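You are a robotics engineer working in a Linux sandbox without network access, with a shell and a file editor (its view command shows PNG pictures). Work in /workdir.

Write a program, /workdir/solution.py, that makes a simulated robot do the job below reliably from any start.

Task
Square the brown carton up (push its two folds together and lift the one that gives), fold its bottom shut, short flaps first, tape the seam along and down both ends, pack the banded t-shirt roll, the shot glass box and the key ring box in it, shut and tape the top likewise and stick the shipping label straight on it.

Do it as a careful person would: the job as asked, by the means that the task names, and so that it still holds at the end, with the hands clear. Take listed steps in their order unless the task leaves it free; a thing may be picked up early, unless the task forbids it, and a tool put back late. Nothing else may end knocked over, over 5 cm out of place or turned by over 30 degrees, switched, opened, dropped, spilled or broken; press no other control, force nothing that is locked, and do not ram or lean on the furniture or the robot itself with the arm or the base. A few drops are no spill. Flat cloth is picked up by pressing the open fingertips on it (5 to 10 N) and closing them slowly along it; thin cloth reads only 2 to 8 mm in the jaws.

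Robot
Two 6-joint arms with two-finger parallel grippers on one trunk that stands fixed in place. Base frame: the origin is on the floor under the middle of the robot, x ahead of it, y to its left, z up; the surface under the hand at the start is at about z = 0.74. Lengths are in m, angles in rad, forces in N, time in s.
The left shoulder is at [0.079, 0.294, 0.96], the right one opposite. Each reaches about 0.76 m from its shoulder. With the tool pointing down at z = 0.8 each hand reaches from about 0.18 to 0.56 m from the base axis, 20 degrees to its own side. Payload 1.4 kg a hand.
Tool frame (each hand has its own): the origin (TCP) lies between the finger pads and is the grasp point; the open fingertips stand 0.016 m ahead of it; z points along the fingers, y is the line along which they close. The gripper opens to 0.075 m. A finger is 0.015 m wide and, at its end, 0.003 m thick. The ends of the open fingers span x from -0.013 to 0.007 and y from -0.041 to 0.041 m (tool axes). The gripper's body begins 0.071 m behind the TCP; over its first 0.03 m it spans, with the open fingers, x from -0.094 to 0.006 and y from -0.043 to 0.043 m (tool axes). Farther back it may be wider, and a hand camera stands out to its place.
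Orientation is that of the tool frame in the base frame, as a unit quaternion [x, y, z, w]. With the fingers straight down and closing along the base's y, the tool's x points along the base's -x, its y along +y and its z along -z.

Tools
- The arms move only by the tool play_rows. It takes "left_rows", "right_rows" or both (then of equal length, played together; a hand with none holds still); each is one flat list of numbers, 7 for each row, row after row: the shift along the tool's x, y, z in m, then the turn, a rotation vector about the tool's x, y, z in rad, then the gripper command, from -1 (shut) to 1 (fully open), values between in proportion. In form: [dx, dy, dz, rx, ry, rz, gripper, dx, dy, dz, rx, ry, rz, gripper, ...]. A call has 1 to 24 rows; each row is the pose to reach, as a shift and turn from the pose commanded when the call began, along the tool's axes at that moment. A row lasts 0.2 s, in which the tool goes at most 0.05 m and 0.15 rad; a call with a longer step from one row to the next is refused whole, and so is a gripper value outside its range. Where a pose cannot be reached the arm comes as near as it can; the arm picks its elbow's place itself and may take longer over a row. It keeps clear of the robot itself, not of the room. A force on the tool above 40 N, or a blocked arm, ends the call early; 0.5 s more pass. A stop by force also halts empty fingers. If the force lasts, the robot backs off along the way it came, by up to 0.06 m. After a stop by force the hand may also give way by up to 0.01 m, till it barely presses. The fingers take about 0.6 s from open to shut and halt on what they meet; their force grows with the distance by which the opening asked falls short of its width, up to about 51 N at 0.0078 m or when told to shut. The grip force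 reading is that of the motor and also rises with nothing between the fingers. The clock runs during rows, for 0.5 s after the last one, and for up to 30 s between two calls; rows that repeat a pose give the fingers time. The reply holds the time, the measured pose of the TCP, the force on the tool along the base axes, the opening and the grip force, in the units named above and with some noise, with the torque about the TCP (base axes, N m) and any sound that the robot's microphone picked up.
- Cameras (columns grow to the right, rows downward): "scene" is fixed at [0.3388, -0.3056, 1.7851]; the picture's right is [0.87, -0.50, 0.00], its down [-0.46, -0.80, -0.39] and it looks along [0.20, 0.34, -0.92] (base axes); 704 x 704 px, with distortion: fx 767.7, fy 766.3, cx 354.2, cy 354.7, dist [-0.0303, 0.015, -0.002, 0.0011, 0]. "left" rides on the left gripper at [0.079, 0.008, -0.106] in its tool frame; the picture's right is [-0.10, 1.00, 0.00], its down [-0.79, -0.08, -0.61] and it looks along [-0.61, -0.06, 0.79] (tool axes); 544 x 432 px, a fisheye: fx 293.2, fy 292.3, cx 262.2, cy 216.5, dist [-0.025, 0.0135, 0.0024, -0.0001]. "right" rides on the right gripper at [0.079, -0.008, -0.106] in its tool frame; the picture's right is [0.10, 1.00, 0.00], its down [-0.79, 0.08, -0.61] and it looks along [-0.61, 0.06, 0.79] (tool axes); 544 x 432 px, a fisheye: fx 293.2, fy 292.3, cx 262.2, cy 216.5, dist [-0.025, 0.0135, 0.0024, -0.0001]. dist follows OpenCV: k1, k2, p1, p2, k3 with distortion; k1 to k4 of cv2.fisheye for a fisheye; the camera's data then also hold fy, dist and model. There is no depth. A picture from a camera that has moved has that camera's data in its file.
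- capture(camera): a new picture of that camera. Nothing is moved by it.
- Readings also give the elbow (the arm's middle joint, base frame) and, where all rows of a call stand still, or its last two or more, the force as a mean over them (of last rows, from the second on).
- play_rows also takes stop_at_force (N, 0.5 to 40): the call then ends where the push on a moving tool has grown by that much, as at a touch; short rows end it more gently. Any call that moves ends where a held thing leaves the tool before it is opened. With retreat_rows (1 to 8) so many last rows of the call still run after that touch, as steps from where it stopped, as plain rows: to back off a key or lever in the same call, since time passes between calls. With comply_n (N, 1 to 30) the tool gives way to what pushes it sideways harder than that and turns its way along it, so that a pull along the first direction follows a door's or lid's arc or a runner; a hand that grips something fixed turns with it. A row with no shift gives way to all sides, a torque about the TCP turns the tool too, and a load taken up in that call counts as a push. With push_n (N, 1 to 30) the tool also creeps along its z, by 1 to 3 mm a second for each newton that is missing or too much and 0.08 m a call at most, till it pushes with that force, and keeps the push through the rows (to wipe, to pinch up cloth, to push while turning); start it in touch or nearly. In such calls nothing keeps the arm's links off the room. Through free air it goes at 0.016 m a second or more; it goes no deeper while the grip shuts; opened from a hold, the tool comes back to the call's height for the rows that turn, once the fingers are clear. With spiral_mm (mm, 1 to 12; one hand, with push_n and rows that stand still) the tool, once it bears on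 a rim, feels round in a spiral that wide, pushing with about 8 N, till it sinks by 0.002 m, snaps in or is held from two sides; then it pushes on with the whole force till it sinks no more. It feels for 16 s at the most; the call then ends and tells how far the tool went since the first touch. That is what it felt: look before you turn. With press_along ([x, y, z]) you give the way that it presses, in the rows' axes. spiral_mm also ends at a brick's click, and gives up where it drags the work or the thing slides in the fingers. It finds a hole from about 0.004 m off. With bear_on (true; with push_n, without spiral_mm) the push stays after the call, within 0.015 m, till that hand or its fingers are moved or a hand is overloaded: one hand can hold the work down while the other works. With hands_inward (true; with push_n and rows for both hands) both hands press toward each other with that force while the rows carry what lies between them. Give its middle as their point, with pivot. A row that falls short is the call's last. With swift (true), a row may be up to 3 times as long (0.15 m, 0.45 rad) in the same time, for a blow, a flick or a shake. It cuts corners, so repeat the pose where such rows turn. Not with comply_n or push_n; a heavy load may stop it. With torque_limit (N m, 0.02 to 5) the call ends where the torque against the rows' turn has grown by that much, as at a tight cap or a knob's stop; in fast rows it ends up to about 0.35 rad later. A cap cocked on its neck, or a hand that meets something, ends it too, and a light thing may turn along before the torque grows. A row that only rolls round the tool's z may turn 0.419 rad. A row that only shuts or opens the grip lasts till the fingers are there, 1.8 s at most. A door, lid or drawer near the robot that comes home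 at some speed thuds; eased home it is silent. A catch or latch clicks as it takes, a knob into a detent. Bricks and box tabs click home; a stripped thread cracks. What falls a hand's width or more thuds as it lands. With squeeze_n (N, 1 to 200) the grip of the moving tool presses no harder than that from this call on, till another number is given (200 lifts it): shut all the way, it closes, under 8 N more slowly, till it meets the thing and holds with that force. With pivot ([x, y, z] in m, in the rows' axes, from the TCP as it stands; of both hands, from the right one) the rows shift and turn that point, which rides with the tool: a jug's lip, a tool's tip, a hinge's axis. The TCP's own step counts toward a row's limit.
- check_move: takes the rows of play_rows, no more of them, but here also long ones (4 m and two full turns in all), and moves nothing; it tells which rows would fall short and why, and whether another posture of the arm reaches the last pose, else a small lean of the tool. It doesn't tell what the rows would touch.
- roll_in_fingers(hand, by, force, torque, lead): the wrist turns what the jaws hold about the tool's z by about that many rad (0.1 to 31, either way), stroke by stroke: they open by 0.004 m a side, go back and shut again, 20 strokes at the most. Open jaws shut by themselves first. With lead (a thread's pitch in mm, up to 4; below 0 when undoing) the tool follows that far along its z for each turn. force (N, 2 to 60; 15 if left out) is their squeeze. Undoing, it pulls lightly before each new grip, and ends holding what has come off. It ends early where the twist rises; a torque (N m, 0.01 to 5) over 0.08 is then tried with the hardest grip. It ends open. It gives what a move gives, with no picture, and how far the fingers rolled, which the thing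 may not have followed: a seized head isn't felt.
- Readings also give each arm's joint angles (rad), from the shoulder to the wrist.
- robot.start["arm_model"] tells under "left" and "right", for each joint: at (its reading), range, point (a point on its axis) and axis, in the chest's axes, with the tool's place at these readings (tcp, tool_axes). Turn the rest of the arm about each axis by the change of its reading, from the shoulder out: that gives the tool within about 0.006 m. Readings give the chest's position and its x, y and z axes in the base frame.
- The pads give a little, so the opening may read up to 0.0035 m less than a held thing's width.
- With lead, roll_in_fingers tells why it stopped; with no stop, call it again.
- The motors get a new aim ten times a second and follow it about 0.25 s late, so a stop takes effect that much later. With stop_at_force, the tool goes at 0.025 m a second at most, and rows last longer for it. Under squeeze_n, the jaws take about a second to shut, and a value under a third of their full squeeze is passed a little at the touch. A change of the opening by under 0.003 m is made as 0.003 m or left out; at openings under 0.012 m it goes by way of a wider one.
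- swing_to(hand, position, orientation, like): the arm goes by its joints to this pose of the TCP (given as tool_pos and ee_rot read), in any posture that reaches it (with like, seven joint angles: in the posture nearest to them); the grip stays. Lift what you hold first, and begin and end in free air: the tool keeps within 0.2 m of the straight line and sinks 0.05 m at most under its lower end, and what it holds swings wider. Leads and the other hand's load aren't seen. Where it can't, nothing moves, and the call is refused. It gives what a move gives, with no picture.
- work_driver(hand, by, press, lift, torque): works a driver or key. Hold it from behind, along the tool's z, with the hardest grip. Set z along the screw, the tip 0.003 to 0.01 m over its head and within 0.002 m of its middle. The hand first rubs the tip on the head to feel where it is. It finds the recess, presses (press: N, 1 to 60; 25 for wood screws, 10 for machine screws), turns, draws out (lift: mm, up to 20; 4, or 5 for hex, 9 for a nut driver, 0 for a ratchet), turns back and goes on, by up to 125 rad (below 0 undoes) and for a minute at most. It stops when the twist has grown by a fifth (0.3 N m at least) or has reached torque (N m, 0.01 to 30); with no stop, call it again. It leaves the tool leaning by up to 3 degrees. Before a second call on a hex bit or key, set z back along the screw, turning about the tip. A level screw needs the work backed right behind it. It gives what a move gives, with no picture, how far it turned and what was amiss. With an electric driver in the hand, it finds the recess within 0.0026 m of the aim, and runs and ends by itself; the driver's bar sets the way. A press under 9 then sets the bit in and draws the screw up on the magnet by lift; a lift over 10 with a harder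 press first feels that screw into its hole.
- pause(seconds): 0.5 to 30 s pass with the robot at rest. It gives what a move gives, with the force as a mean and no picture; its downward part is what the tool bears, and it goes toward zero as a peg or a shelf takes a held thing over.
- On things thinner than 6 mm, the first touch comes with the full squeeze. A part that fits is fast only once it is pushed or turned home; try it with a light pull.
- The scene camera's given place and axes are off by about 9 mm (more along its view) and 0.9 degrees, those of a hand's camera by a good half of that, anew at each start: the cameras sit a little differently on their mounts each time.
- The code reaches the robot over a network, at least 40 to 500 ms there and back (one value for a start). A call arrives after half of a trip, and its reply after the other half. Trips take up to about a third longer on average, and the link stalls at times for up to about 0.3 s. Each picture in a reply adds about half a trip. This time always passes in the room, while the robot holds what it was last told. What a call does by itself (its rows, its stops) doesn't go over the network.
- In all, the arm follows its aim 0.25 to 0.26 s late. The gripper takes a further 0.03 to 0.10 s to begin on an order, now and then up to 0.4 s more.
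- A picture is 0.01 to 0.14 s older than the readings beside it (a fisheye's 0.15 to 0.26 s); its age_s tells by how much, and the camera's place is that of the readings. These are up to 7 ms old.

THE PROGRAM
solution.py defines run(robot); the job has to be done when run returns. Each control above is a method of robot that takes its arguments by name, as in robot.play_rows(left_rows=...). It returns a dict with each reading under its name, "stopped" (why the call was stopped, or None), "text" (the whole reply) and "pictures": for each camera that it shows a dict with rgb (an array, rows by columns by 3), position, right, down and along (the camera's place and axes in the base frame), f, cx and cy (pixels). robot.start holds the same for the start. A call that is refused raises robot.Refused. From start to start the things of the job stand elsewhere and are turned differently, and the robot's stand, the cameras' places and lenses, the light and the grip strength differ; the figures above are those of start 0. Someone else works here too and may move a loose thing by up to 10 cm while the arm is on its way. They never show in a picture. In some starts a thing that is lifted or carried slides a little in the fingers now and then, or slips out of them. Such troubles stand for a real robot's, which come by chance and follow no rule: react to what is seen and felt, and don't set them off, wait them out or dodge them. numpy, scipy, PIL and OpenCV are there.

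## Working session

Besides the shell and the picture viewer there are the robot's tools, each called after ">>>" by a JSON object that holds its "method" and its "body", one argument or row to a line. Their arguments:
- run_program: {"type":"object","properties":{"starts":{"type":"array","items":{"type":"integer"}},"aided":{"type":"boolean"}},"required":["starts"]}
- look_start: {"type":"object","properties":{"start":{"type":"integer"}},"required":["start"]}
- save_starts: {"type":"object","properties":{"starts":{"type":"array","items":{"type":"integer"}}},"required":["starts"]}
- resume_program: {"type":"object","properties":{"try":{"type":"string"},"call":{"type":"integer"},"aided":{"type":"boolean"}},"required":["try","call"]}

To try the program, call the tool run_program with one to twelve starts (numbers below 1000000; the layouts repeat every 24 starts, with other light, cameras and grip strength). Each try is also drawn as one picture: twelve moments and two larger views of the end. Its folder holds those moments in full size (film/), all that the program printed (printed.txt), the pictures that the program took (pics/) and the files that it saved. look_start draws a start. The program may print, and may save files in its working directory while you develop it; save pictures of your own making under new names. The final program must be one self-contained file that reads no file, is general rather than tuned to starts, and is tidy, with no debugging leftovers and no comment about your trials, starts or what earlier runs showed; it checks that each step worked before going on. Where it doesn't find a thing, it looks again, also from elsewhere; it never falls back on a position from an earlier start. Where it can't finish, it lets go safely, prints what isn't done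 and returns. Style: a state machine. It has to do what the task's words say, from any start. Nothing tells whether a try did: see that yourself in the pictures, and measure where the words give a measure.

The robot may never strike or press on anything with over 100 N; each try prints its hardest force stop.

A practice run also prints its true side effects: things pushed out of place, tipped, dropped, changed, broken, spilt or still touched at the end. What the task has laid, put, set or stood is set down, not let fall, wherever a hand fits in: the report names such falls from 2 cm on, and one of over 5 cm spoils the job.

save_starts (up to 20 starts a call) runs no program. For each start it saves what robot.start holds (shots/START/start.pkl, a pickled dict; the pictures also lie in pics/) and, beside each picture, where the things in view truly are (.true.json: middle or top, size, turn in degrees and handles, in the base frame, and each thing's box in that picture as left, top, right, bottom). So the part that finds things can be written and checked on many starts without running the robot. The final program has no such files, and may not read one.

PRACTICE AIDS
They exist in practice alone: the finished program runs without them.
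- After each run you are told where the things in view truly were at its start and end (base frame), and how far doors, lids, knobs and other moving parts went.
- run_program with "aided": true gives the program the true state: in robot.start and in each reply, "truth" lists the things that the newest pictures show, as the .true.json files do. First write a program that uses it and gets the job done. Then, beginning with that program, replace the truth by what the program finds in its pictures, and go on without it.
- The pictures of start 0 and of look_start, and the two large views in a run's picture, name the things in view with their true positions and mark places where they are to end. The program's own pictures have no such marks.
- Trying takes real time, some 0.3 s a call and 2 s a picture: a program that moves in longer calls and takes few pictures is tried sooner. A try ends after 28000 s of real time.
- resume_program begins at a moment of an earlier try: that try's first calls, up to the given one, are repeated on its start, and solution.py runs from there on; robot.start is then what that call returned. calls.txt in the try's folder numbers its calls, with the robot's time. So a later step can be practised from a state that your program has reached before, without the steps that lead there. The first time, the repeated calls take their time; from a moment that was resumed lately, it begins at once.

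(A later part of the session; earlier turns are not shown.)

```bash
cd /workdir && sed -n 520,870p src/8_job.py
```

```text
        there = self.slid_to(spot)
        poses = np.array([[pinch_pose(flap, *option) for flap in (self.carton.flap(k), there.flap(k), there.flap(k, angle))] for option in options])
        return options[(arm.reach(np.hstack([poses[:, :2], poses[:, :2] @ pose(-0.045 * UP)])).min(1) > 0.08) & (arm.reach(poses[:, 2]) > 0.02)]

    def fold(self, arm, k, spot, angle=None):
        """Pinches a flap, slides the carton by it to a spot, and breaks its crease by bending it to the angle.
        If that flap is out of reach, the carton is first fetched by another."""
        if not len(self.pinches(arm, k, spot, angle)) and not self.at_spot(LATCH_SPOT):
            others = [(len(self.pinches(hand, i, LATCH_SPOT)), hand, i) for hand in self.arms for i in range(4) if self.carton.flaps[i] < 50]
            count, hand, i = max(others, key=lambda other: other[0], default=(0, arm, k))
            if count:
                self.fold(hand, i, LATCH_SPOT)
        here, there, options = self.carton, self.slid_to(spot), self.pinches(arm, k, spot, angle)
        if not len(options):
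            raise Trouble(f"the {arm.name} hand cannot reach the flap")
        now = here.flaps[k]
        last = now if angle is None else angle

        def poses(*option):
            first, *later = (pinch_pose(flap, *option) for flap in (here.flap(k), there.flap(k), there.flap(k, last)))
            return [backed(first, 0.045), first, *later]

        room = Room(self.room(CARTON).boxes + there.boxes(k), self.clutter)
        grip = choose(arm, lambda *o: poses(*o)[2:], options, room, hand_balls(0.004), lambda along, lean, flip: 0.001 * abs(lean) + 0.5 * abs(along))
        note("fold", arm.name, k, grip)
        self.rest(arm.other)
        self.travel(arm, poses(*grip)[0], 0.05, 0.015)
        arm.move(poses(*grip)[1], step=0.02)
        if arm.grip(0) < 0.0012:
            raise Trouble("the flap is not in the jaws")
        if there is not here:
            way = [raised(pinch_pose(here.at(blend(here.frame, there.frame, t)).flap(k), *grip), 0.004) for t in (0.25, 0.5, 0.75, 1)]
            arm.move(way, step=0.02, turn=4.5)
            arm.settle(way[-1])
            self.carton = there
        if angle is not None:
            arm.move([pinch_pose(there.flap(k, a), *grip) for a in np.linspace(now, angle, 9)[1:]], hold=2)
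            blocked = not arm.pinching
            last = now if blocked else max(now, angle / 2) if angle > 0 else angle / 4
            arm.move([pinch_pose(there.flap(k, a), *grip) for a in np.linspace(angle, last, 4)[1:]])
            if blocked:
                raise Trouble("the flap does not give")
        arm.grip(0.04)
        arm.move(backed(pinch_pose(there.flap(k, last), *grip), 0.05))
        self.carton = there.folded(k, last)
        self.find_carton()

    def fold_short(self):
        """Breaks the creases of the short flaps and sweeps both in past square, so that they stay half shut."""
        for k in SHORT_FLAPS:
            if self.carton.flaps[k] < 15:
                self.fold(self.left, k, LATCH_SPOT, 50)
        if not self.at_spot(LATCH_SPOT):
            self.fold(self.right, 3, LATCH_SPOT)
        carton = self.carton

        def fingers(arm, angles):
            s, k = arm.side, 0 if arm is self.left else 2
            axes = [rot(X, -7.5 - 2.5 * s) @ axes_zx([-s * sin(22 - 0.07 * a), 0, -cos(22 - 0.07 * a)], Y) for a in angles]
            return [tip(on_flap(carton, k, a, 0.025 * s), carton.frame[:3, :3] @ R) for a, R in zip(angles, axes)]

        for arm in self.arms:
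            self.travel(arm, fingers(arm, [5])[0], 0.0, 0.012)
        self.rig.go({arm: fingers(arm, range(10, 106, 5)) for arm in self.arms}, hold=2)
        check("swept")
        self.rig.go({arm: [*fingers(arm, range(95, 34, -10)), raised(*fingers(arm, [35]), 0.04)] for arm in self.arms})
        self.carton = carton.folded(0, 53).folded(2, 53)
        if min(self.find_carton().flaps[k] for k in SHORT_FLAPS) < 40:
            raise Trouble("a short flap has sprung back")
        return "latch"

    def latch(self):
        """Holds both short flaps down with the left fingers while the first long flap is folded over their edges."""
        left, right, carton, F = self.left, self.right, self.carton, self.carton.frame

        def skid(x, y, height, pitch):
            """The fingertips on one short flap; at the flattest pitch the hand's body bears on the other."""
            return F @ tip([x, y, 0.047 + height], axes_zx([-cos(pitch), 0, -sin(pitch)], UP), FINGERTIP - 0.013 * X)

        def end_pinch(lean):
            """The pinch on the long flap's near end: the flatter it is, the better the hand clears the other long flap."""
            bends = [pinch_pose(carton.flap(1, angle), 0.085, -lean, -1) for angle in np.linspace(carton.flaps[1], 72, 12)]
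            return [raised(backed(bends[0], 0.01), 0.035), *bends, backed(bends[-1], 0.045)]

        def finger(angle):
            return tip(on_flap(carton, 1, angle, -0.04), F[:3, :3] @ axes_zx([-0.5, -0.6, -1], Y))

        lean = max((lean for lean in range(66, 77) if right.reach(end_pinch(lean)).min() > 0.08), default=66)
        note("lean", lean)
        before, grip, *bent, after = end_pinch(lean)
        self.rest(right)
        self.travel(left, skid(-0.074, -0.008, 0.062, 59), 0.0, 0.012)
        left.load = Load(point=np.array([-0.05, 0, -0.025]))
        way = ((-0.073, -0.008, 0.042, 59), (-0.06, -0.008, 0.027, 59), (-0.058, -0.012, 0.015, 53), (-0.058, -0.028, 0.008, 47), (-0.058, -0.028, -0.008, 47))
        left.move([skid(*place) for place in way], [-force * UP for force in (0, 2, 3, 4, 5)], step=0.008)
        if left.miss > 0.025:
            raise Trouble("the fingers do not get down on the short flaps")
        self.carton = carton.folded(0, 90).folded(2, 90)
        check("skid")
        self.travel(right, before, 0.05, 0.012)
        right.move(grip, step=0.02)
        if right.grip(0) < 0.0012:
            raise Trouble("the flap is not in the jaws")
        right.move(bent, hold=2)
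        if not right.pinching:
            right.move(bent[::-2] + [grip])
            raise Trouble("the flap does not give")
        self.carton = self.carton.folded(1, 70)
        check("bent")
        left.move(raised(left.goal, 0.083), ORIGIN, step=0.02)
        left.load = Load()
        self.travel(left, raised(finger(70), 0.025), 0.0, 0.012)
        left.move([finger(72)] * 2, [ORIGIN, flap_push(carton, 1, 72, 5)], step=0.008)
        check("finger")
        right.grip(0.016)
        right.move(after, step=0.02)
        left.move([finger(80), finger(90)], [flap_push(carton, 1, 80, 6), -7 * UP], step=0.008, hold=2)
        check("pressed")
        left.move([*(finger(a) for a in (80, 60, 40, 25)), raised(finger(25), 0.03)], ORIGIN)
        self.carton = self.carton.folded(1, 40).folded(0, 86).folded(2, 86)
        if min(self.find_carton().flaps[k] for k in SHORT_FLAPS) < 75:
            raise Trouble("a short flap has not stayed under the long one")
        return "shut_long"

    def shut_long(self):
        """Folds both long flaps down and holds them with the right fingers astride the seam."""
        self.find(GUN)
        stuck_down = min(self.find_carton().flaps) > 80
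        if not stuck_down and not self.at_spot(TAPE_SPOT):
            self.fold(self.right, 3, TAPE_SPOT)
        if self.carton.flaps[3] < (30 if self.to_pack else 22):
            self.fold(self.right, 3, TAPE_SPOT, 77 if self.to_pack else 65)
        left, right, carton, F = self.left, self.right, self.carton, self.carton.frame

        def finger(angle):
            return tip(on_flap(carton, 1, angle, 0.055, 0.06), F[:3, :3] @ axes_zx([0.4, -0.9, -1], Y))

        def fork(angle):
            return hold_pose(F, apply(inv(F), on_flap(carton, 3, angle, 0.067, 0.056)) + heading(145) * HOLD_JAWS / 2, 55, 42)

        self.rest(right)
        self.travel(left, moved(finger(carton.flaps[1] - 15), 0.01 * F[:3, 1]), 0.0, 0.015)
        self.travel(right, raised(fork(carton.flaps[3] - 10), 0.04), HOLD_JAWS, 0.015)
        right.move(fork(carton.flaps[3] - 10), step=0.02)
        steps = (((38, 0), (30, 0)), ((50, 2), (40, 1.5)), ((60, 3), (46, 2.5)), ((75, 4.5), (46, 2.5)), ((90, 7), (46, 2.5)),
                 ((90, 7), (60, 3.5)), ((90, 7), (75, 4.5)), ((90, 7), (90, 7)))[-1 if stuck_down else 0:]
        self.rig.go({left: [finger(a) for (a, _), _ in steps], right: [fork(a) for _, (a, _) in steps]}, step=0.006,
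                    push={left: [flap_push(carton, 1, *step) for step, _ in steps], right: [flap_push(carton, 3, *step) for _, step in steps]})
        check("shut")
        self.rig.go({}, push={left: ORIGIN, right: -14 * UP})
        left.move(raised(finger(85), 0.05))
        self.carton = replace(carton, shear=0.0, flaps=(90.0,) * 4)
        S = raised(self.find_carton([left], find_held_shut).frame, HALF_HIGH)
        _, beside, above = apply(inv(S) @ right.at, FINGERTIP + grid([0.007], [-HOLD_JAWS / 2, HOLD_JAWS / 2], [0])).T
        note("held", beside, above)
        if above.max() > 0.008 or min(beside.max(), -beside.min()) < 0.006:
            raise Trouble("the fingers do not hold both long flaps down")
        return "tape"

    def tape(self):
        """Lays one strip up the near end, along the seam and down the far end, while the right hand holds the carton."""
        left, right, S = self.left, self.right, raised(self.carton.frame, HALF_HIGH)
        self.pick_up(GUN, left, lambda place: TAPE_GRIP, [left])
        stroke, hold = Stroke(left, self.eyes, S), hold_pose(S, [-0.055, -0.005, 0], 45, 55)
        self.travel(left, stroke.pose(*Stroke.WAY_IN[0]))
        try:
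            stroke.up_near_end()
            right.move([right.goal, raised(right.goal, 0.03)], ORIGIN, step=0.02)
            self.travel(right, hold_pose(S, [-0.07, -0.10, 0.03], 55, 45), margin=0.012)
            stroke.along_seam()
            self.travel(right, raised(hold, 0.025), margin=0.012)
            right.move([hold, hold], [ORIGIN, -14 * UP], step=0.008)
            stroke.down_far_end()
        except Trouble:
            stroke.withdraw()
            raise
        right.move([right.goal, raised(right.goal, 0.04)], ORIGIN, step=0.02)
        self.set_down(left, self.gun_stand)
        carton = self.find_carton()
        note("taped", seam_taped(self.view, carton))
        if min(carton.flaps) < 80 or seam_taped(self.view, carton) < 0.85:
            raise Trouble("the tape does not cover the seam")
        self.steps_done += 1
        return "turn_over" if self.to_pack else "return_gun"

    def turn_over(self):
        """Lifts the carton between two fingertips, low on its long walls, so that its own weight swings it upright."""
        if max(self.find_carton(finder=find_half_shut).flaps) < 45:
            return "pack"
        F = self.carton.frame
        first = (*apply(F, [0.014 + 0.005 * self.setbacks[self.task], 0, -0.038]), yaw_of(F))

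        def fingers(arm, stop, out=0.0):
            axes = rot(UP, -0.35 * stop[3] * (arm is self.right)) @ axes_zx([0.23, -0.82 * arm.side, -0.52], -X)
            return level(*stop) @ tip([0, arm.side * (HALF_WIDE + out), 0], axes, FINGERTIP + 0.007 * X)

        def carry(stops, **pace):
            self.rig.go({arm: [fingers(arm, stop) for stop in stops] for arm in self.arms}, **pace,
                        push={arm: [0.5 * UP - 12 * arm.side * heading(stop[3] + 90) for stop in stops] for arm in self.arms})

        for arm in self.arms:
            self.travel(arm, fingers(arm, first, 0.03), 0.0)
        self.rig.go({arm: fingers(arm, first) for arm in self.arms}, step=0.01)
        carry([first], hold=2)
        carry(SWING_WAY[:3], step=0.005, hold=10)
        check("hanging")
        carry(SWING_WAY[3:], step=0.008)
        self.rig.go({}, push=dict.fromkeys(self.arms, ORIGIN))
        self.rig.go({arm: fingers(arm, SWING_WAY[-1], 0.03) for arm in self.arms}, step=0.015)
        self.carton = self.carton.reversed().at(level(*PACK_SPOT[:2], TABLE + HALF_HIGH, PACK_SPOT[2]))
        if max(self.find_carton(finder=find_half_shut).flaps) > 45:
            raise Trouble("the carton has not come over")
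        return "pack"

    def in_carton(self, name):
        """Whether a good left the hand between the carton's walls, and is not seen anywhere else."""
        def within(T):
            return T is None or (np.abs(apply(inv(self.carton.frame), T[:3, 3])[:2]) < [HALF_LONG + 0.015, HALF_WIDE + 0.015]).all()

        return within(self.places[name]) and within(find_thing(self.view, name))

    def pack(self):
        """Lays the roll along the right wall and stacks the two boxes along the left one."""
        if not self.to_pack:
            self.steps_done = 3
            return "close"
        name = self.to_pack[0]
        good = GOODS[name]
        arm = getattr(self, good.hand)
        self.find_carton()
        if self.in_carton(name):
            del self.places[self.to_pack.pop(0)]
            return "pack"
        if not self.at_spot(PACK_SPOT, 0.025, 14):
            self.fold(self.right, 3, PACK_SPOT)
        self.find(name)
        inside = level(*self.carton.frame[:2, 3], TABLE + 2 * BOARD, yaw_of(self.carton.frame))

        def grip_for(place):
            return max((packing_grip(good, flip) for flip in (0, 180)), key=lambda grip: arm.reach([place @ grip, raised(place @ grip, 0.07)]).min())

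        self.rest(arm.other)
        self.pick_up(name, arm, grip_for)
        low = sum(other.size[2] for n, other in GOODS.items() if n not in self.to_pack and other.hand == good.hand) + good.grip_height + 0.003
        stops = ((0, 0, 0.225, -10, 15), (-0.02, 0.5, 0.13, 5, good.lean), (-0.02, 0.7, 0.09, 9, good.lean),
                 (-0.007, 0.85, 0.06, 8, good.lean), (-0.01, 1, 0, 7, good.lean))

        def way_in(steeper):
            return [inside @ pose([x, -arm.side * share * good.side, max(z, low)], rot(X, -arm.side * lean) @ rot(Y, pitch - steeper * (z > 0)) @ DOWN)
                    for x, share, z, pitch, lean in stops]

        way = way_in(*choose(arm, way_in, grid((0, 4, 8)), self.room(CARTON), hand_balls(0), lambda steeper: 0.02 * steeper))
        self.travel(arm, way[0], margin=0.015)
        try:
            arm.move(way[1:4], step=0.015)
            arm.move(way[4], step=0.01, hold=1)
            note("low", arm.at[:3, 3] - way[4][:3, 3])
            if arm.at[2, 3] - way[4][2, 3] > 0.02:
                raise Trouble(f"the {name} does not get down into the carton")
            arm.load = Load()
            arm.grip(arm.opening + 0.012)
            arm.held, self.places[name] = None, inside
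        finally:
            arm.move([T for T in way[3:0:-1] if T[2, 3] > arm.at[2, 3]] + way[:1], step=0.02)
        return "pack"

    def return_gun(self):
        self.move_gun(self.gun_home)
        self.steps_done = 5
        return "label"

    def label(self):
        """Peels the label off by its free end, lays it on the carton far end first, and holds it while the fingers slide out."""
        left, right, S = self.left, self.right, label_spot(self.find_carton())
        if label_error(self.view, S) is not None:
            return "wipe"
        L, goal = self.find(LABEL), S @ pose(-0.002 * X)

        def nip_place(slope):
            chord = LABEL_LENGTH / 2 - LABEL_NIP[0] - 0.002 * slope / 40
            return np.array([LABEL_LENGTH / 2 - chord * cos(slope), 0, chord * sin(slope)])

        def lay(slope, askew, flip, jaws=0.0):
            return nip_pose(goal, nip_place(slope), 24, askew, flip, jaws)

        def way_in(*option):
            return [backed(nip_pose(L, LABEL_NIP, *option), back) for back in (0.04, 0)]

        holds = [hold for hold in itertools.product(range(-30, 41, 10), (1, -1))
                 if right.reach([lay(40, *hold), moved(lay(4, *hold), -0.04 * goal[:3, 0])]).min() > 0.12]
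        pitch, *hold = choose(right, way_in, [(pitch, *hold) for pitch in range(20, 56, 5) for hold in holds], self.room(LABEL), hand_balls(0.04),
                              lambda pitch, askew, _: 0.006 * abs(pitch - 25) + 0.004 * abs(askew))
        note("label", pitch, hold)
        (before, nip), flip = way_in(pitch, *hold), hold[1]
        self.swing_out(left, apply(goal, grid([-0.06, 0, 0.06], [-0.04, 0, 0.04], [0.03, 0.08])), 20)
        self.travel(right, before, 0.04, 0.015)
        right.move(nip, step=0.01, hold=1)
        right.settle(nip)
        right.grip(0.016)
        right.move(raised(right.goal, 0.012 * sin(pitch)))
        right.grip(0)
        right.move([moved(nip, L[:3, :3] @ shift) for shift in ([-0.003, 0, 0.025], [-0.01, 0, 0.06], [-0.03, 0, 0.12])], step=0.012)
        right.load = Load(np.array([[0, -flip * 0.005, 0.05, 0.035], [0, -flip * 0.02, 0.09, 0.035]]))
        self.travel(right, raised(lay(40, *hold), 0.025), margin=0.015)
        right.load, view = Load(), self.eyes.scene()
        error = label_error(view, goal @ pose(nip_place(40) + 0.025 * UP - LABEL_NIP), (22, 30, 38))
        if error is None and find_thing(view, LABEL, L) is not None:
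            raise Trouble("the label has stayed on its feeder")
        if error is not None and (abs(yaw_of(error)) > 2.5 or abs(error[1, 3]) > 0.005):
            goal = goal @ inv(level(0, error[1, 3], 0, yaw_of(error)))
        right.move(raised(lay(40, *hold), 0.015), step=0.015)
        right.move([raised(lay(40, *hold), -0.003)] + [lay(slope, *hold) for slope in (30, 20, 12, 4)], step=0.007)
        self.travel(left, wiper_pose(S, 0.015, 0, 0.03), 0.04, 0.015)
        left.move(wiper_pose(S, 0.015, 0), -6 * UP, step=0.01, hold=2)
        right.jaws = 0.012
        right.move(lay(4, *hold, 0.012), hold=3)
        out = moved(lay(4, *hold, 0.012), -0.04 * goal[:3, 0])
        right.move([out, raised(out, 0.03)], step=0.008)
        self.rest(right, 20)
        left.move(raised(left.goal, 0.012), ORIGIN, step=0.02)
        return "wipe"

    def wipe(self):
        """Wipes the label down from its middle outward."""
        left, S = self.left, label_spot(self.carton)
        self.rest(self.right, 20)
        self.travel(left, wiper_pose(S, 0, 0, 0.012), 0.04, 0.015)
        for y in (0, -0.024, 0.024):
            left.move(wiper_pose(S, 0, y, 0.012), step=0.02)
            left.move([wiper_pose(S, s, y) for s in (0, 0.032, -0.032)], -6 * UP, step=0.01)
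            left.move(raised(left.goal, 0.012), ORIGIN, step=0.02)
        self.rest(left, 20)
        return "inspect"

    def inspect(self):
        """Looks whether the label lies straight on the shut carton, with both hands clear."""
        S = label_spot(self.find_carton())
        error = self.search(LABEL, lambda view: label_error(view, S), apply(S, PRINT_LOOK.points[::50] * [1, 1, 0]))
        if abs(yaw_of(error)) > 5:
            print(f"The label is {abs(yaw_of(error)):.0f} degrees askew.")
        for arm in self.arms:
            self.rest(arm, 20)
        self.steps_done = 6
        return None


def run(robot):
    Job(robot).run()
```

```bash
cd /workdir && cat src/7_bench.py
```

```text
# ------------------------------------------------------------------------------------------------ looking and handling

Held = namedtuple("Held", "name grip home")
WHOLE_TABLE = grid(np.linspace(0.22, 0.72, 11), np.linspace(-0.42, 0.52, 19), [TABLE + 0.02])
LOOKOUTS = grid((0.32, 0.46, 0.6), (-0.36, -0.18, 0, 0.18, 0.36), [TABLE + 0.02])


def aside_pose(arm, azimuth):
    """A hand drawn in near its shoulder, swung outward by the azimuth."""
    axes = rot(UP, arm.side * azimuth)
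    return pose(arm.base + axes @ [0.24, 0, 0.04], axes @ axes_zx([0.3, 0, -1], -X))


def carried(name, grip):
    """The load of a thing that is held by the given grip."""
    back = inv(grip)
    if name == GUN:
        balls = np.column_stack([apply(back, GUN_BALLS[:, :3]), GUN_BALLS[:, 3]])
        return Load(balls, GUN_WEIGHT, apply(back, GUN_MIDDLE), apply(back, ROLLER))
    length, width, height = GOODS[name].size
    centres = apply(back, grid([(width - length) / 2, 0, (length - width) / 2], [0], [height / 2]))
    return Load(np.column_stack([centres, [0.03] * 3]), 1.0, centres[1])


def jaws_for(name):
    return 0.06 if name == GUN else GOODS[name].size[1] + 0.02


class Bench:
    """What is known of the things on the table, and the ways to find them, take them and put them down."""

    def __init__(self, robot):
        self.rig = Rig(robot)
        self.eyes = Eyes(self.rig)
        self.arms = self.left, self.right = self.rig.arms
        self.carton, self.places, self.clutter, self.view = None, {}, np.zeros(MAP_SHAPE), None

    def room(self, *skip):
        skip += tuple(arm.held.name for arm in self.arms if arm.held)
        boxes = [b for name, T in self.places.items() if name not in skip for b in thing_boxes(name, T)]
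        return Room(boxes + (self.carton.boxes() if self.carton and CARTON not in skip else []), self.clutter)

    def travel(self, arm, goal, width=None, margin=0.02):
        arm.travel(goal, self.room(), width, margin)

    def rest(self, arm, azimuth=0):
        if not near(arm.goal, aside_pose(arm, azimuth), 0.02, 8):
            self.travel(arm, aside_pose(arm, azimuth), margin=0.015)

    def swing_out(self, arm, points=WHOLE_TABLE, liked=55, allowed=0.0):
        """Rests an arm where it hides the least of the points from the scene camera."""
        def cost(azimuth):
            return max(self.eyes.hidden(points, arm, aside_pose(arm, azimuth)), allowed) + 0.0002 * abs(azimuth - liked)

        self.rest(arm, min((a for a in (-15, 0, 20, 40, 55, 70, 85, 100, 115) if a > liked - 20), key=cost))

    def clear_view(self, points, arms, allowed=0.03):
        for arm in arms:
            if self.eyes.hidden(points, arm) > allowed:
                self.swing_out(arm, points, 0, allowed)

    def peer(self, arm, target):
        """A picture of a place from a hand's camera."""
        def eye(turn, pitch, distance):
            way = heading(arm.bearing(target) + turn)
            along = way * cos(pitch) - UP * sin(pitch)
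            return [tip(target - distance * along, axes_zx(along, -way - UP) @ rot(Y, 18), CAMERA_IN_TOOL)]

        options = itertools.product((0, -25, 25), (40, 55, 70, 85, 100), (0.25, 0.3, 0.35))
        best = choose(arm, eye, options, replace(self.room(), other_arm=arm.other.shape()), hand_balls(WIDE_OPEN),
                      lambda turn, pitch, distance: 0.002 * (abs(turn) + abs(pitch - 80)))
        self.travel(arm, eye(*best)[0], WIDE_OPEN)
        return self.eyes.hand(arm)

    def views(self, points, arms):
        """Views of some points: from above, then with the arms swung right out, then from the hands' cameras."""
        if self.eyes.last.outside(points).mean() < 0.5:
            self.clear_view(points, arms)
            yield self.eyes.scene()
            for arm in arms:
                self.swing_out(arm, points)
            yield self.eyes.scene()
        middle = points.mean(0)
        lookouts = LOOKOUTS[np.argsort(np.linalg.norm(LOOKOUTS - middle, axis=1))]
        for arm in sorted(arms, key=lambda arm: -arm.side * middle[1]):
            for spot in (middle, *lookouts[arm.side * lookouts[:, 1] >= 0]):
                with suppress(Trouble):
                    yield self.peer(arm, spot)
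            self.rest(arm, 20)

    def search(self, what, finder, points, arms=None):
        for view in self.views(points, self.arms if arms is None else arms):
            found = finder(view)
            if found is not None:
                self.view = view
                return found
        raise Trouble(f"the {what} is not to be seen")

    def find(self, name, arms=None):
        """Finds a loose thing afresh, near where it was last seen."""
        was = self.places[name]
        points = np.vstack([box_points(b, 3) for b in thing_boxes(name, was)])
        self.places[name] = self.search(name, lambda view: find_thing(view, name, was), points, arms)
        return self.places[name]

    def find_carton(self, arms=None, finder=None):
        guess = self.carton
        points = np.vstack([box_points(b, 3) for b in guess.boxes()])
        self.carton = self.search(CARTON, lambda view: (finder or find_carton)(view, guess), points, arms)
        return self.carton

    def approach(self, name, arm, pose_for, width, arms=None):
        """Brings a hand to the pose that `pose_for` gives for a thing's place, and makes sure that the thing is still there."""
        for _ in range(3):
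            place = self.places[name]
            self.travel(arm, pose_for(place), width, 0.015)
            if still_there(self.eyes.hand(arm), name, place) or still_there(self.eyes.scene(), name, place):
                return place
            if near(self.find(name, arms), place, 0.005, 4):
                self.travel(arm, pose_for(place), width, 0.015)
                return place
        raise Trouble(f"the {name} does not stay in its place")

    def pick_up(self, name, arm, grip_for, arms=None):
        """Takes a thing from the table by the grip that `grip_for` gives for its place, and returns that grip."""
        width, squeeze = (HANDLE_WIDTH, 200) if name == GUN else (GOODS[name].size[1], GOODS[name].squeeze)
        place = self.approach(name, arm, lambda T: backed(T @ grip_for(T), 0.065), jaws_for(name), arms)
        grip = grip_for(place)
        arm.move(place @ grip, step=0.02)
        if arm.at[2, 3] - arm.goal[2, 3] > 0.012 or abs(arm.grip(0, squeeze) - width) > 0.006:
            raise Trouble(f"the {name} is not in the jaws")
        arm.held, arm.load = Held(name, grip, place), carried(name, grip)
        arm.move(raised(place @ grip, 0.06), step=0.02)
        if arm.opening < width - 0.008:
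            raise Trouble(f"the {name} has slipped out")
        return grip

    def set_down(self, arm, place):
        name, T = arm.held.name, place @ arm.held.grip
        self.travel(arm, raised(T, 0.05))
        arm.move(raised(T, 0.003), step=0.015)
        arm.load = Load()
        arm.move(raised(T, -0.002), hold=1)
        arm.grip(jaws_for(name))
        arm.held, self.places[name] = None, place
        arm.move(backed(T, 0.065))

    def draw_clear(self, arm):
        """After a setback: lets go of a flap, and draws the hand off whatever it touches."""
        if arm.held and arm.opening < 0.01:
            name, grip, home = arm.held
            self.places[name], arm.held = level(*(arm.at @ inv(grip))[:2, 3], home[2, 3], yaw_of(home)), None
        arm.move(arm.at, ORIGIN)
        if arm.held:
            ways = [moved(arm.at, [0, arm.side * aside, 0.03]) for aside in (0.02, 0)]
        else:
            arm.load = Load()
            arm.grip(max(arm.opening, 0.035 if arm.pinching else 0.02))
            ways = [raised(backed(arm.at, back), up) for back, up in ((0.045, 0.015), (0.02, 0.035), (0, 0.04), (0.04, 0))]
        ways = [T for T in ways if arm.reach(T) > 0.03]
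        if ways:
            arm.move(ways[0], step=0.015)

    def let_go(self):
        """Draws both hands clear and sets down what they hold."""
        for arm in self.arms:
            with suppress(Trouble):
                self.draw_clear(arm)
        for arm in self.arms:
            if arm.held:
                with suppress(Trouble):
                    self.rest(arm.other)
                with suppress(Trouble):
                    self.set_down(arm, arm.held.home)

    def free_spot(self, name, spots, liked, arm, grips, room):
        """The place for a thing, of the spots (x, y, yaw), that is clear and near the liked one, and where the hand can
        take it by each kind of grip; `grips` lists for each kind the grips that would do."""
        outline = np.vstack([box_points(b, 4) for b in thing_boxes(name, pose())])
        places = np.array([level(x, y, liked[2, 3], yaw) for x, y, yaw in spots])
        points = outline @ np.swapaxes(places[:, :3, :3], 1, 2) + places[:, None, :3, 3]
        clear = np.minimum(room.distances(points).min((1, 2)), points[..., 0].min(1) - TABLE_EDGE + 0.015)
        cost = 12 * np.maximum(0.025 - clear, 0) + 0.06 * self.eyes.last.outside(points).any(1)
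        cost += np.linalg.norm(spots[:, :2] - liked[:2, 3], axis=1) + 0.0005 * np.abs(wrapped(spots[:, 2] - yaw_of(liked)))
        best = np.argsort(cost)[:1500]
        best = best[clear[best] > 0.003]
        if not len(best):
            raise Trouble(f"there is no room for the {name}")
        tool = hand_balls(jaws_for(name))
        eases = np.min([np.max([ease(arm, places[best, None] @ [grip, raised(grip, 0.06), backed(grip, 0.065)], room, tool)
                                for grip in kind], 0) for kind in grips], 0)
        k = np.argmin(cost[best] + 3 * np.maximum(0.2 - eases, 0))
        note("spot", name, spots[best[k]], round(clear[best[k]], 3), round(eases[k], 2))
        return places[best[k]]
```

```bash
cd /workdir && cat src/2_arms.py
```

```text
# -------------------------------------------------------------------------------------------------------------- arms

UPPER_ARM, FOREARM, FOREARM_BEND, WRIST = 0.264, np.hypot(0.245, 0.06), np.arctan2(0.06, 0.245), 0.074
WRIST_IN_TOOL = np.array([-0.044, 0.0, -0.1663])
FINGERTIP, CAMERA_IN_TOOL = np.array([0.0, 0.0, 0.016]), np.array([0.079, 0.0, -0.106])
DOWN = axes_zx(-UP, -X)
WIDE_OPEN = 0.075
JOINT_LOW = np.array([-2.583, -1.536, 0.035, -1.536, 0.035, -2.059])
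JOINT_HIGH = np.array([3.019, 2.059, 3.054, 1.536, 3.107, 2.059])
JOINT_STIFFNESS = np.array([80.0, 80.0, 80.0, 10.0, 10.0, 10.0])
GUARDED_BALLS = np.array([[-0.044, 0, -0.125, 0.071], [-0.044, 0, -0.085, 0.042], [0.085, 0, -0.11, 0.032], [0, 0, 0, 0.035]])
GUARDED_ELBOW = 0.035
STAND = [box(pose(), [-0.3, -0.8, 0.5], [0.16, 0.8, 0.84]), box(pose(), [-0.3, -0.2, 0.5], [0.06, 0.2, 1.5]),
         box(pose(), [0, 0.24, 0.8], [0.098, 0.36, 1.0]), box(pose(), [0, -0.36, 0.8], [0.098, -0.24, 1.0])]
CLUTTER_TOP, TABLE_EDGE = TABLE + 0.075, 0.2
MAP_CORNER, MAP_CELL, MAP_SHAPE = np.array([0.1, -0.75]), 0.005, (160, 300)
NO_BALLS = np.zeros((0, 4))


def tip(place, axes, point=FINGERTIP):
    """The tool pose that has the given axes and puts a point of the tool, by default the shut fingertips, at a place."""
    return pose(np.asarray(place, float) - axes @ point, axes)


def hand_balls(opening):
    """The gripper as balls (x, y, z, radius) in the tool's frame."""
    w = opening / 2
    finger = np.array([[-0.003, w + 0.002, 0.006, 0.010], [-0.008, w + 0.004, -0.015, 0.014], [-0.028, w + 0.004, -0.018, 0.012],
                       [-0.012, w + 0.007, -0.045, 0.018], [-0.047, w + 0.007, -0.047, 0.018],
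                       [-0.018, w + 0.007, -0.078, 0.024], [-0.070, w + 0.007, -0.078, 0.024]])
    body = [[-0.044, 0, -0.088, 0.042], [-0.044, 0, -0.125, 0.055], [0.035, 0, -0.118, 0.018], [0.085, 0, -0.11, 0.03]]
    return np.vstack([finger, finger * [1, -1, 1, 1], body])


class Links:
    """An arm's geometry. The offsets are what its joints truly stand beyond their readings; the shift moves its base."""

    def __init__(self, side, offsets=np.zeros(6), shift=ORIGIN):
        self.side, self.offsets, self.base = side, offsets, np.array([0.06, 0.3 * side, 0.96]) + shift

    def forward(self, q):
        """The tool's poses and the places of shoulder, elbow, knuckle and wrist, for rows of joint readings."""
        s, q = self.side, q + self.offsets
        azimuth, pitch = -s * q[..., 0:1], q[..., 1:4].sum(-1, keepdims=True) - np.pi / 2
        yaw, roll = s * (q[..., 4:5] - np.pi / 2), -s * q[..., 5:6]
        out = np.concatenate([np.cos(azimuth), np.sin(azimuth), 0 * azimuth], -1)

        def leaning(angle):
            return np.sin(angle) * out + np.cos(angle) * UP

        shoulder = self.base + 0.02 * out
        elbow = shoulder + UPPER_ARM * leaning(q[..., 1:2])
        knuckle = elbow + FOREARM * leaning(q[..., 1:2] + q[..., 2:3] - FOREARM_BEND)
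        wrist = knuckle + WRIST * leaning(pitch + np.pi / 2)
        z = np.cos(yaw) * leaning(pitch + np.pi / 2) + np.sin(yaw) * np.cross(UP, out)
        x = -np.cos(roll) * leaning(pitch) - np.sin(roll) * np.cross(z, leaning(pitch))
        T = np.zeros(q.shape[:-1] + (4, 4))
        T[..., :3, :3] = np.stack([x, np.cross(z, x), z], -1)
        T[..., :3, 3] = wrist - T[..., :3, :3] @ WRIST_IN_TOOL
        T[..., 3, 3] = 1
        return T, (shoulder, elbow, knuckle, wrist)

    def solve(self, T):
        """The joint readings for tool poses, and the room left to the nearest limit (rad; below 0 when out of reach)."""
        s, T = self.side, np.asarray(T)
        x, z = T[..., :3, 0], T[..., :3, 2]
        wrist = T[..., :3, 3] + T[..., :3, :3] @ WRIST_IN_TOOL - self.base
        azimuth = np.arctan2(wrist[..., 1], wrist[..., 0])
        out = np.stack([np.cos(azimuth), np.sin(azimuth), 0 * azimuth], -1)
        yaw = np.arcsin(np.clip((z * np.cross(UP, out)).sum(-1), -1, 1))
        pitch = (np.arctan2(-z[..., 2], (z * out).sum(-1)) + 1.6) % (2 * np.pi) - 1.6
        under = -np.sin(pitch)[..., None] * out - np.cos(pitch)[..., None] * UP
        r, h = (wrist * out).sum(-1) - 0.02 - WRIST * np.cos(pitch), wrist[..., 2] + WRIST * np.sin(pitch)
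        far = np.hypot(r, h)
        bend = np.arccos(np.clip((far ** 2 - UPPER_ARM ** 2 - FOREARM ** 2) / (2 * UPPER_ARM * FOREARM), -1, 1))
        lift = np.arctan2(r, h) - np.arctan2(FOREARM * np.sin(bend), UPPER_ARM + FOREARM * np.cos(bend))
        elbow = bend + FOREARM_BEND
        roll = np.arctan2((np.cross(under, x) * z).sum(-1), (under * x).sum(-1))
        q = np.stack([-s * azimuth, lift, elbow, pitch - lift - elbow + np.pi / 2, np.pi / 2 + s * yaw, -s * roll], -1) - self.offsets
        return q, np.minimum(np.minimum(q - JOINT_LOW, JOINT_HIGH - q).min(-1), 12 * (UPPER_ARM + FOREARM - far))

    def true_pose(self, read):
        """Where the tool is when the robot reads it at a pose."""
        return self.forward(Links(self.side).solve(read)[0])[0]

    def balls(self, q, tool):
        """The centres and radii of the balls that stand for the arm: six up to the knuckle, knuckle, wrist, then the tool's."""
        T, (shoulder, elbow, knuckle, wrist) = self.forward(q)
        links = [(shoulder + elbow) / 2] + [elbow + t * (knuckle - elbow) for t in (0, 0.2, 0.4, 0.6, 0.8, 1)] + [wrist]
        held = tool[:, :3] @ np.swapaxes(T[..., :3, :3], -1, -2) + T[..., None, :3, 3]
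        return np.concatenate([np.stack(links, -2), held], -2), np.array([0.05, 0.05, 0.04, 0.04, 0.04, 0.04, 0.06, 0.06, *tool[:, 3]])

    def reach(self, T):
        """The least room to the joints' limits (rad), to the robot's stand and from the camera to the table (0.1 for each cm)."""
        q, room = self.solve(T)
        centres = Links(self.side).balls(q, GUARDED_BALLS)[0][..., 6:, :]
        radii = np.array([0.04, 0.04, *GUARDED_BALLS[:, 3]])
        clear = [(box_distance(centres, b) - radii).min(-1) for b in STAND] + [centres[..., 4, 2] - radii[4] - TABLE]
        return np.minimum(room, 10 * np.min(clear, axis=0))

    def bearing(self, place):
        return float(np.degrees(np.arctan2(place[1] - self.base[1], place[0] - self.base[0])))


@dataclass
class Room:
    """What an arm has to keep clear of: boxes, a map of the distances to the clutter on the table, and the other arm."""
    boxes: list
    clutter: np.ndarray
    other_arm: tuple = None

    def distances(self, points):
        """The distances of points from the clutter and from each box."""
        cell = np.clip(np.round((points[..., :2] - MAP_CORNER) / MAP_CELL).astype(int), 0, np.array(MAP_SHAPE) - 1)
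        clutter = np.hypot(self.clutter[cell[..., 0], cell[..., 1]], np.maximum(points[..., 2] - CLUTTER_TOP, 0))
        return np.stack([clutter] + [box_distance(points, b) for b in self.boxes], -1)

    def clearances(self, arm, q, tool):
        """The least distances of an arm from the table (first), the stand, the things and the other arm."""
        centres, radii = arm.balls(q, tool)
        lower, sizes = centres[..., 4:, :], radii[4:]
        least = [(lower[..., 2] - sizes).min(-1) - TABLE] + [(box_distance(lower[..., 2:, :], b) - sizes[2:]).min(-1) for b in STAND]
        least += list(np.moveaxis((self.distances(lower) - sizes[:, None]).min(-2), -1, 0))
        if self.other_arm is not None:
            others, other_radii = self.other_arm
            square = (centres ** 2).sum(-1)[..., None] + (others ** 2).sum(-1) - 2 * centres @ others.T
            least.append((np.sqrt(np.maximum(square, 0)) - radii[:, None] - other_radii).min((-1, -2)))
        return np.stack(least, -1)


def ease(arm, poses, room, tool):
    """The room that an arm has at the worst of its poses: to its limits (rad), or to the things (0.1 at a touch, 0.15 for each cm)."""
    clear = room.clearances(arm, arm.solve(poses)[0], tool)[..., 1 + len(STAND):].min((-1, -2))
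    return np.minimum(arm.reach(poses).min(-1), 0.1 + 15 * clear)


def choose(arm, poses_for, options, room, tool, cost=lambda *option: 0.0):
    """The option whose poses are easiest, less its cost."""
    options = list(options)
    poses = np.array([poses_for(*option) for option in options])
    in_reach = arm.reach(poses).min(-1)
    score = np.minimum(ease(arm, poses, room, tool), 0.35) + 5 * np.minimum(in_reach - 0.05, 0)
    best = int(np.argmax(score - [cost(*option) for option in options]))
    if in_reach[best] < 0:
        raise Trouble(f"the {arm.name} hand cannot reach")
    return options[best]


def find_way(arm, start, goal, tool, room, margin):
    """Rows of joint angles that lead from start to goal round the obstacles, and how far they cut into the margin."""
    ends = arm.solve([start, goal])[0]
    tight = np.minimum(room.clearances(arm, ends, tool), margin)
    end_balls = arm.balls(ends, tool)[0]
    t = np.linspace(0, 1, 12, endpoint=False)[:, None]

    def lay(vias):
        knots = [np.broadcast_to(ends[0], vias[:, 0].shape), *np.swapaxes(vias, 0, 1), np.broadcast_to(ends[1], vias[:, 0].shape)]
        return np.concatenate([a[:, None] + t * (b - a)[:, None] for a, b in zip(knots, knots[1:])] + [knots[-1][:, None]], 1)

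    def judge(vias):
        q = lay(vias)
        centres = arm.balls(q, tool)[0]
        away = [np.linalg.norm(centres - balls, axis=-1).max(-1)[..., None] for balls in end_balls]
        wanted = np.minimum(margin, np.minimum(*[clear + 0.12 * d for clear, d in zip(tight, away)]))
        cut = np.maximum(wanted - room.clearances(arm, q, tool), 0).max(-1)
        outward = np.stack([np.cos(q[..., 0]), -arm.side * np.sin(q[..., 0])], -1)
        cut = np.maximum(cut, 0.07 - ((centres[..., 7, :2] - arm.base[:2]) * outward).sum(-1))
        steps = np.linalg.norm(np.diff(centres, axis=1), axis=-1).max(-1)
        carried_high = 3 * (arm.load.weight > 0) * centres[..., -1, 2].max(1)
        return steps.sum(1) + 2 * (steps ** 2).sum(1) + carried_high + 60 * cut.max(1) + 10 * cut.sum(1), cut.max(1)

    def limited(vias):
        return np.clip(vias, np.maximum(JOINT_LOW + 0.06, [-9, -9, 0.55, -9, -9, -9]), JOINT_HIGH - 0.06)

    seeds = [[ends[0] + k / 4 * (ends[1] - ends[0]) for k in (1, 2, 3)]]
    for back, height in ((0.0, 0.05), (0.0, 0.12), (0.05, 0.03), (0.06, 0.1)):
        first, last = arm.solve([raised(backed(T, back), height) for T in (start, goal)])[0]
        seeds += [limited(np.array([first, (first + last) / 2 - [0, lift, 0, -lift, 0, 0], last])) for lift in (0, 0.3)]
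    seeds, dice, found = np.array(seeds), np.random.default_rng(0), []
    costs, cuts = judge(seeds)
    for i in np.argsort(costs)[:3]:
        best, cost, cut = seeds[i], costs[i], cuts[i]
        for rounds in range(35):
            if cut < 0.002 and (i == 0 or rounds > 10):
                break
            noise = dice.choice([0.03, 0.08, 0.2, 0.5], (32, 1, 1)) * (dice.normal(size=(32, 1, 6)) + dice.normal(size=(32, 3, 6)))
            tries = limited(best + noise * (dice.random((32, 3, 1)) < 0.6))
            new_costs, new_cuts = judge(tries)
            k = int(np.argmin(new_costs))
            if new_costs[k] < cost:
                best, cost, cut = tries[k], new_costs[k], new_cuts[k]
        found.append((cut, best))
        if cut < 0.3 * margin:
            break
    cut, best = min(found, key=lambda way: way[0])
    return lay(best[None])[0], cut


def thinned(poses, step=0.04, turn=7.5):
    """The same way in as few rows as the limits of a row allow."""
    fine = [poses[0]]
    for A, B in zip(poses, poses[1:]):
        d, a = apart(A, B)
        n = int(5 * max(d / step, a / turn)) + 1
        fine += [blend(A, B, (i + 1) / n) for i in range(n)]
    rows = [fine[0]]
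    for T, following in zip(fine[1:], fine[2:]):
        if not near(rows[-1], following, step, turn):
            rows.append(T)
    return rows[1:] + [fine[-1]]


Load = namedtuple("Load", "balls weight middle point", defaults=(NO_BALLS, 0.0, FINGERTIP, FINGERTIP))
Load.__doc__ = "What a hand holds, in the tool's frame: its shape, weight, centre of mass and the point that does the pushing."


class Arm(Links):
    """An arm that is moved by true tool poses in the base frame, with its give under loads and pushes allowed for."""

    def __init__(self, rig, name, side):
        super().__init__(side)
        self.rig, self.name, self.other, self.load, self.held = rig, name, None, Load(), None
        self.jaws, self.sent, self.goal, self.push = self.opening, self.read, self.at, ORIGIN

    def take_aim(self):
        """Gives the arm its aim as a pose rather than a step, since a stopped call leaves it unknown."""
        try:
            self.rig.last = self.rig.robot.swing_to(hand=self.name, position=self.sent[:3, 3].tolist(), like=list(self.rig.last[self.name + "_joint angles"]),
                                                    orientation=Rotation.from_matrix(self.sent[:3, :3]).as_quat().tolist())
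        except self.rig.robot.Refused:
            self.sent, self.goal, self.push = self.read, self.at, ORIGIN

    def adopt(self, links):
        self.offsets, self.base = links.offsets, links.base
        self.goal = self.true_pose(self.sent)

    @property
    def read(self):
        last = self.rig.last
        return pose(last[self.name + "_tool_pos"], Rotation.from_quat(last[self.name + "_ee_rot"]).as_matrix())

    @property
    def at(self):
        return self.true_pose(self.read)

    @property
    def opening(self):
        return self.rig.last[self.name + "_finger_gap"]

    @property
    def pinching(self):
        """Whether the shut jaws have card between them, and are not prised open by it."""
        return 0.0012 < self.opening < 0.014

    @property
    def miss(self):
        return apart(self.at, self.goal)[0]

    @property
    def tool(self):
        return np.vstack([hand_balls(max(self.opening, self.jaws)), self.load.balls])

    def shape(self, T=None):
        return self.balls(self.solve(self.at if T is None else T)[0], self.tool)

    def aim(self, T, push):
        """The pose to ask for so that the tool is at T while it bears its load and exerts the push."""
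        q, load = self.solve(T)[0], self.load
        nearby = self.forward(q + np.vstack([np.zeros(6), 1e-5 * np.eye(6)]))[0]
        work = (nearby @ [*load.middle, 1])[:, 2] * load.weight + (nearby @ [*load.point, 1])[:, :3] @ push
        return Links(self.side).forward(q + (work[1:] - work[0]) / 1e-5 / JOINT_STIFFNESS)[0]

    def move(self, way, push=None, **options):
        self.rig.go({self: way}, push=None if push is None else {self: push}, **options)

    def grip(self, width, squeeze=200):
        """Sets the jaws and returns the opening that they come to. A springy thing may halt the call; it is then repeated."""
        goal, self.jaws = self.goal, width
        try:
            self.move(goal, hold=4, squeeze_n=squeeze)
        except Trouble:
            self.move(goal, hold=3, squeeze_n=squeeze)
        return self.opening

    def settle(self, goal, rounds=1):
        """Takes out what friction and load have left between the tool and a place."""
        for _ in range(rounds):
            miss = goal[:3, 3] - self.at[:3, 3]
            if np.linalg.norm(miss) > 0.0015:
                self.move(moved(self.goal, np.clip(miss, -0.015, 0.015)), step=0.006)

    def travel(self, goal, room, width=None, margin=0.02):
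        """Sets the jaws and goes to a pose through free air."""
        if self.reach(goal) < -0.02:
            raise Trouble(f"the {self.name} hand cannot reach")
        if width is not None and width != self.jaws:
            self.jaws = width
            self.move(self.goal, ORIGIN)
        centres, radii = self.other.shape()
        radii[1:4] += GUARDED_ELBOW
        q, cut = find_way(self, self.goal, goal, self.tool, replace(room, other_arm=(centres, radii)), margin)
        if cut > 0.8 * margin:
            raise Trouble(f"the {self.name} arm finds no free way")
        self.push = ORIGIN
        self.rig.play({self: thinned([self.goal, *self.forward(q[1:-1])[0], goal]) + [goal]})


class Rig:
    """The link to the robot, which plays the moves of one arm or of both."""

    def __init__(self, robot):
        self.robot, self.last, self.sounds = robot, robot.start, []
        self.arms = left, right = Arm(self, "left", 1.0), Arm(self, "right", -1.0)
        left.other, right.other = right, left

    def play(self, paths, pushes=None, **options):
        """Plays equally long lists of poses, one for each arm that moves."""
        count = len(next(iter(paths.values())))
        pushes = pushes or {arm: [arm.push] * count for arm in paths}
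        table, before = [], {arm: arm.sent for arm in paths}
        for k in range(count):
            aims = {arm: arm.aim(paths[arm][k], pushes[arm][k]) for arm in paths}
            n = int(max(max(d / 0.049, a / 8.45) for d, a in (apart(before[arm], aims[arm]) for arm in paths))) + 1
            table += [{arm: blend(before[arm], aims[arm], (i + 1) / n) for arm in paths} for i in range(n)]
            before = aims
        for part in np.array_split(np.arange(len(table)), -(-len(table) // 24)):
            rows = {}
            for arm in paths:
                grip = np.clip(2 * arm.jaws / WIDE_OPEN - 1, -1, 1)
                steps = [inv(arm.sent) @ table[k][arm] for k in part]
                rows[arm.name + "_rows"] = [round(float(v), 6) for D in steps
                                            for v in (*D[:3, 3], *Rotation.from_matrix(D[:3, :3]).as_rotvec(), grip)]
            try:
                self.last = self.robot.play_rows(**rows, **options)
            except self.robot.Refused as refusal:
                raise Trouble(f"a move was refused: {refusal}") from None
            self.sounds += re.findall(r"\w+", " ".join(re.findall(r"heard: (.*)", self.last["text"])))
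            for arm in paths:
                arm.sent, arm.goal, arm.push = table[part[-1]][arm], paths[arm][-1], pushes[arm][-1]
            if trouble := self.last["stopped"] or ("out of reach" in self.last["text"] and "a pose was out of reach"):
                for arm in paths:
                    arm.sent, arm.goal, arm.push = arm.aim(arm.at, ORIGIN), arm.at, ORIGIN
                for arm in self.arms:
                    arm.take_aim()
                raise Trouble(trouble)

    def go(self, ways, step=0.04, turn=8.0, hold=0, push=None, **options):
        """Moves arms together through their poses, by at most `step` and `turn` a row, and adds `hold` rows at rest.

        `push` gives for an arm the force to exert at each of its poses, or one force for all; it stays until changed."""
        push = push or {}
        ways = {arm: np.reshape(ways.get(arm, arm.goal), (-1, 4, 4)) for arm in self.arms if arm in ways or arm in push}
        legs = max(len(way) for way in ways.values())
        ways = {arm: [arm.goal, *way, *[way[-1]] * (legs - len(way))] for arm, way in ways.items()}
        forces = {arm: [arm.push, *np.broadcast_to(push.get(arm, arm.push), (legs, 3))] for arm in ways}
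        paths, pushes = {arm: [] for arm in ways}, {arm: [] for arm in ways}
        for k in range(legs):
            gaps = [apart(way[k], way[k + 1]) for way in ways.values()]
            change = max(np.linalg.norm(f[k + 1] - f[k]) for f in forces.values())
            n = max(1, int(np.ceil(max(change / 3, *(max(d / step, a / turn) for d, a in gaps)) - 1e-6)))
            shares = [(i + 1) / n for i in range(n)] + [1.0] * (hold if k == legs - 1 else 0)
            for arm, way in ways.items():
                paths[arm] += [blend(way[k], way[k + 1], t) for t in shares]
                pushes[arm] += [forces[arm][k] + t * (forces[arm][k + 1] - forces[arm][k]) for t in shares]
        self.play(paths, pushes, **options)

    def picture(self, camera):
        return self.robot.capture(camera=camera)["pictures"][camera]
```

```bash
cd /workdir && ls runs | tail -25; ls runs/118_start310; cat runs/118_start310/printed.txt; sed -n 325,365p runs/118_start310/calls.txt | cut -c1-330
```

```text
116_start118
116_start119
116_start120
116_start121
116_start122
116_start247
117_start113
118_start300
118_start301
118_start302
118_start303
118_start304
118_start305
118_start306
118_start307
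118_start308
118_start309
118_start310
118_start311
119_start303
119_start309
119_start310
120_start309
121_start309
122_start309
calls.txt
film
film.png
pics
printed.txt
solution.py
pack: a pose was out of reach
pack: a pose was out of reach
pack: a pose was out of reach
pack: a pose was out of reach
Not done: pack the goods; fold and tape the top; put the tape gun back; stick the label on
325 699.3 s play_rows
326 700.2 s play_rows
327 702.0 s play_rows
328 703.6 s play_rows
329 703.8 s capture
330 710.4 s play_rows
331 710.6 s capture
332 712.4 s play_rows
333 713.4 s play_rows
334 717.2 s play_rows
335 717.6 s capture
336 719.1 s play_rows
337 720.1 s swing_to
338 721.2 s swing_to
339 722.1 s play_rows
340 723.9 s play_rows
341 725.5 s play_rows
342 726.4 s play_rows
343 728.2 s play_rows
344 729.7 s play_rows
345 730.0 s capture
346 736.5 s play_rows
347 736.7 s capture
348 738.5 s play_rows
349 739.5 s play_rows
350 743.3 s play_rows
351 743.5 s capture
352 744.6 s play_rows
353 745.6 s swing_to
354 746.6 s swing_to
355 747.5 s play_rows
356 749.3 s play_rows
357 750.9 s play_rows
358 751.9 s play_rows
359 753.6 s play_rows
360 755.3 s play_rows
```

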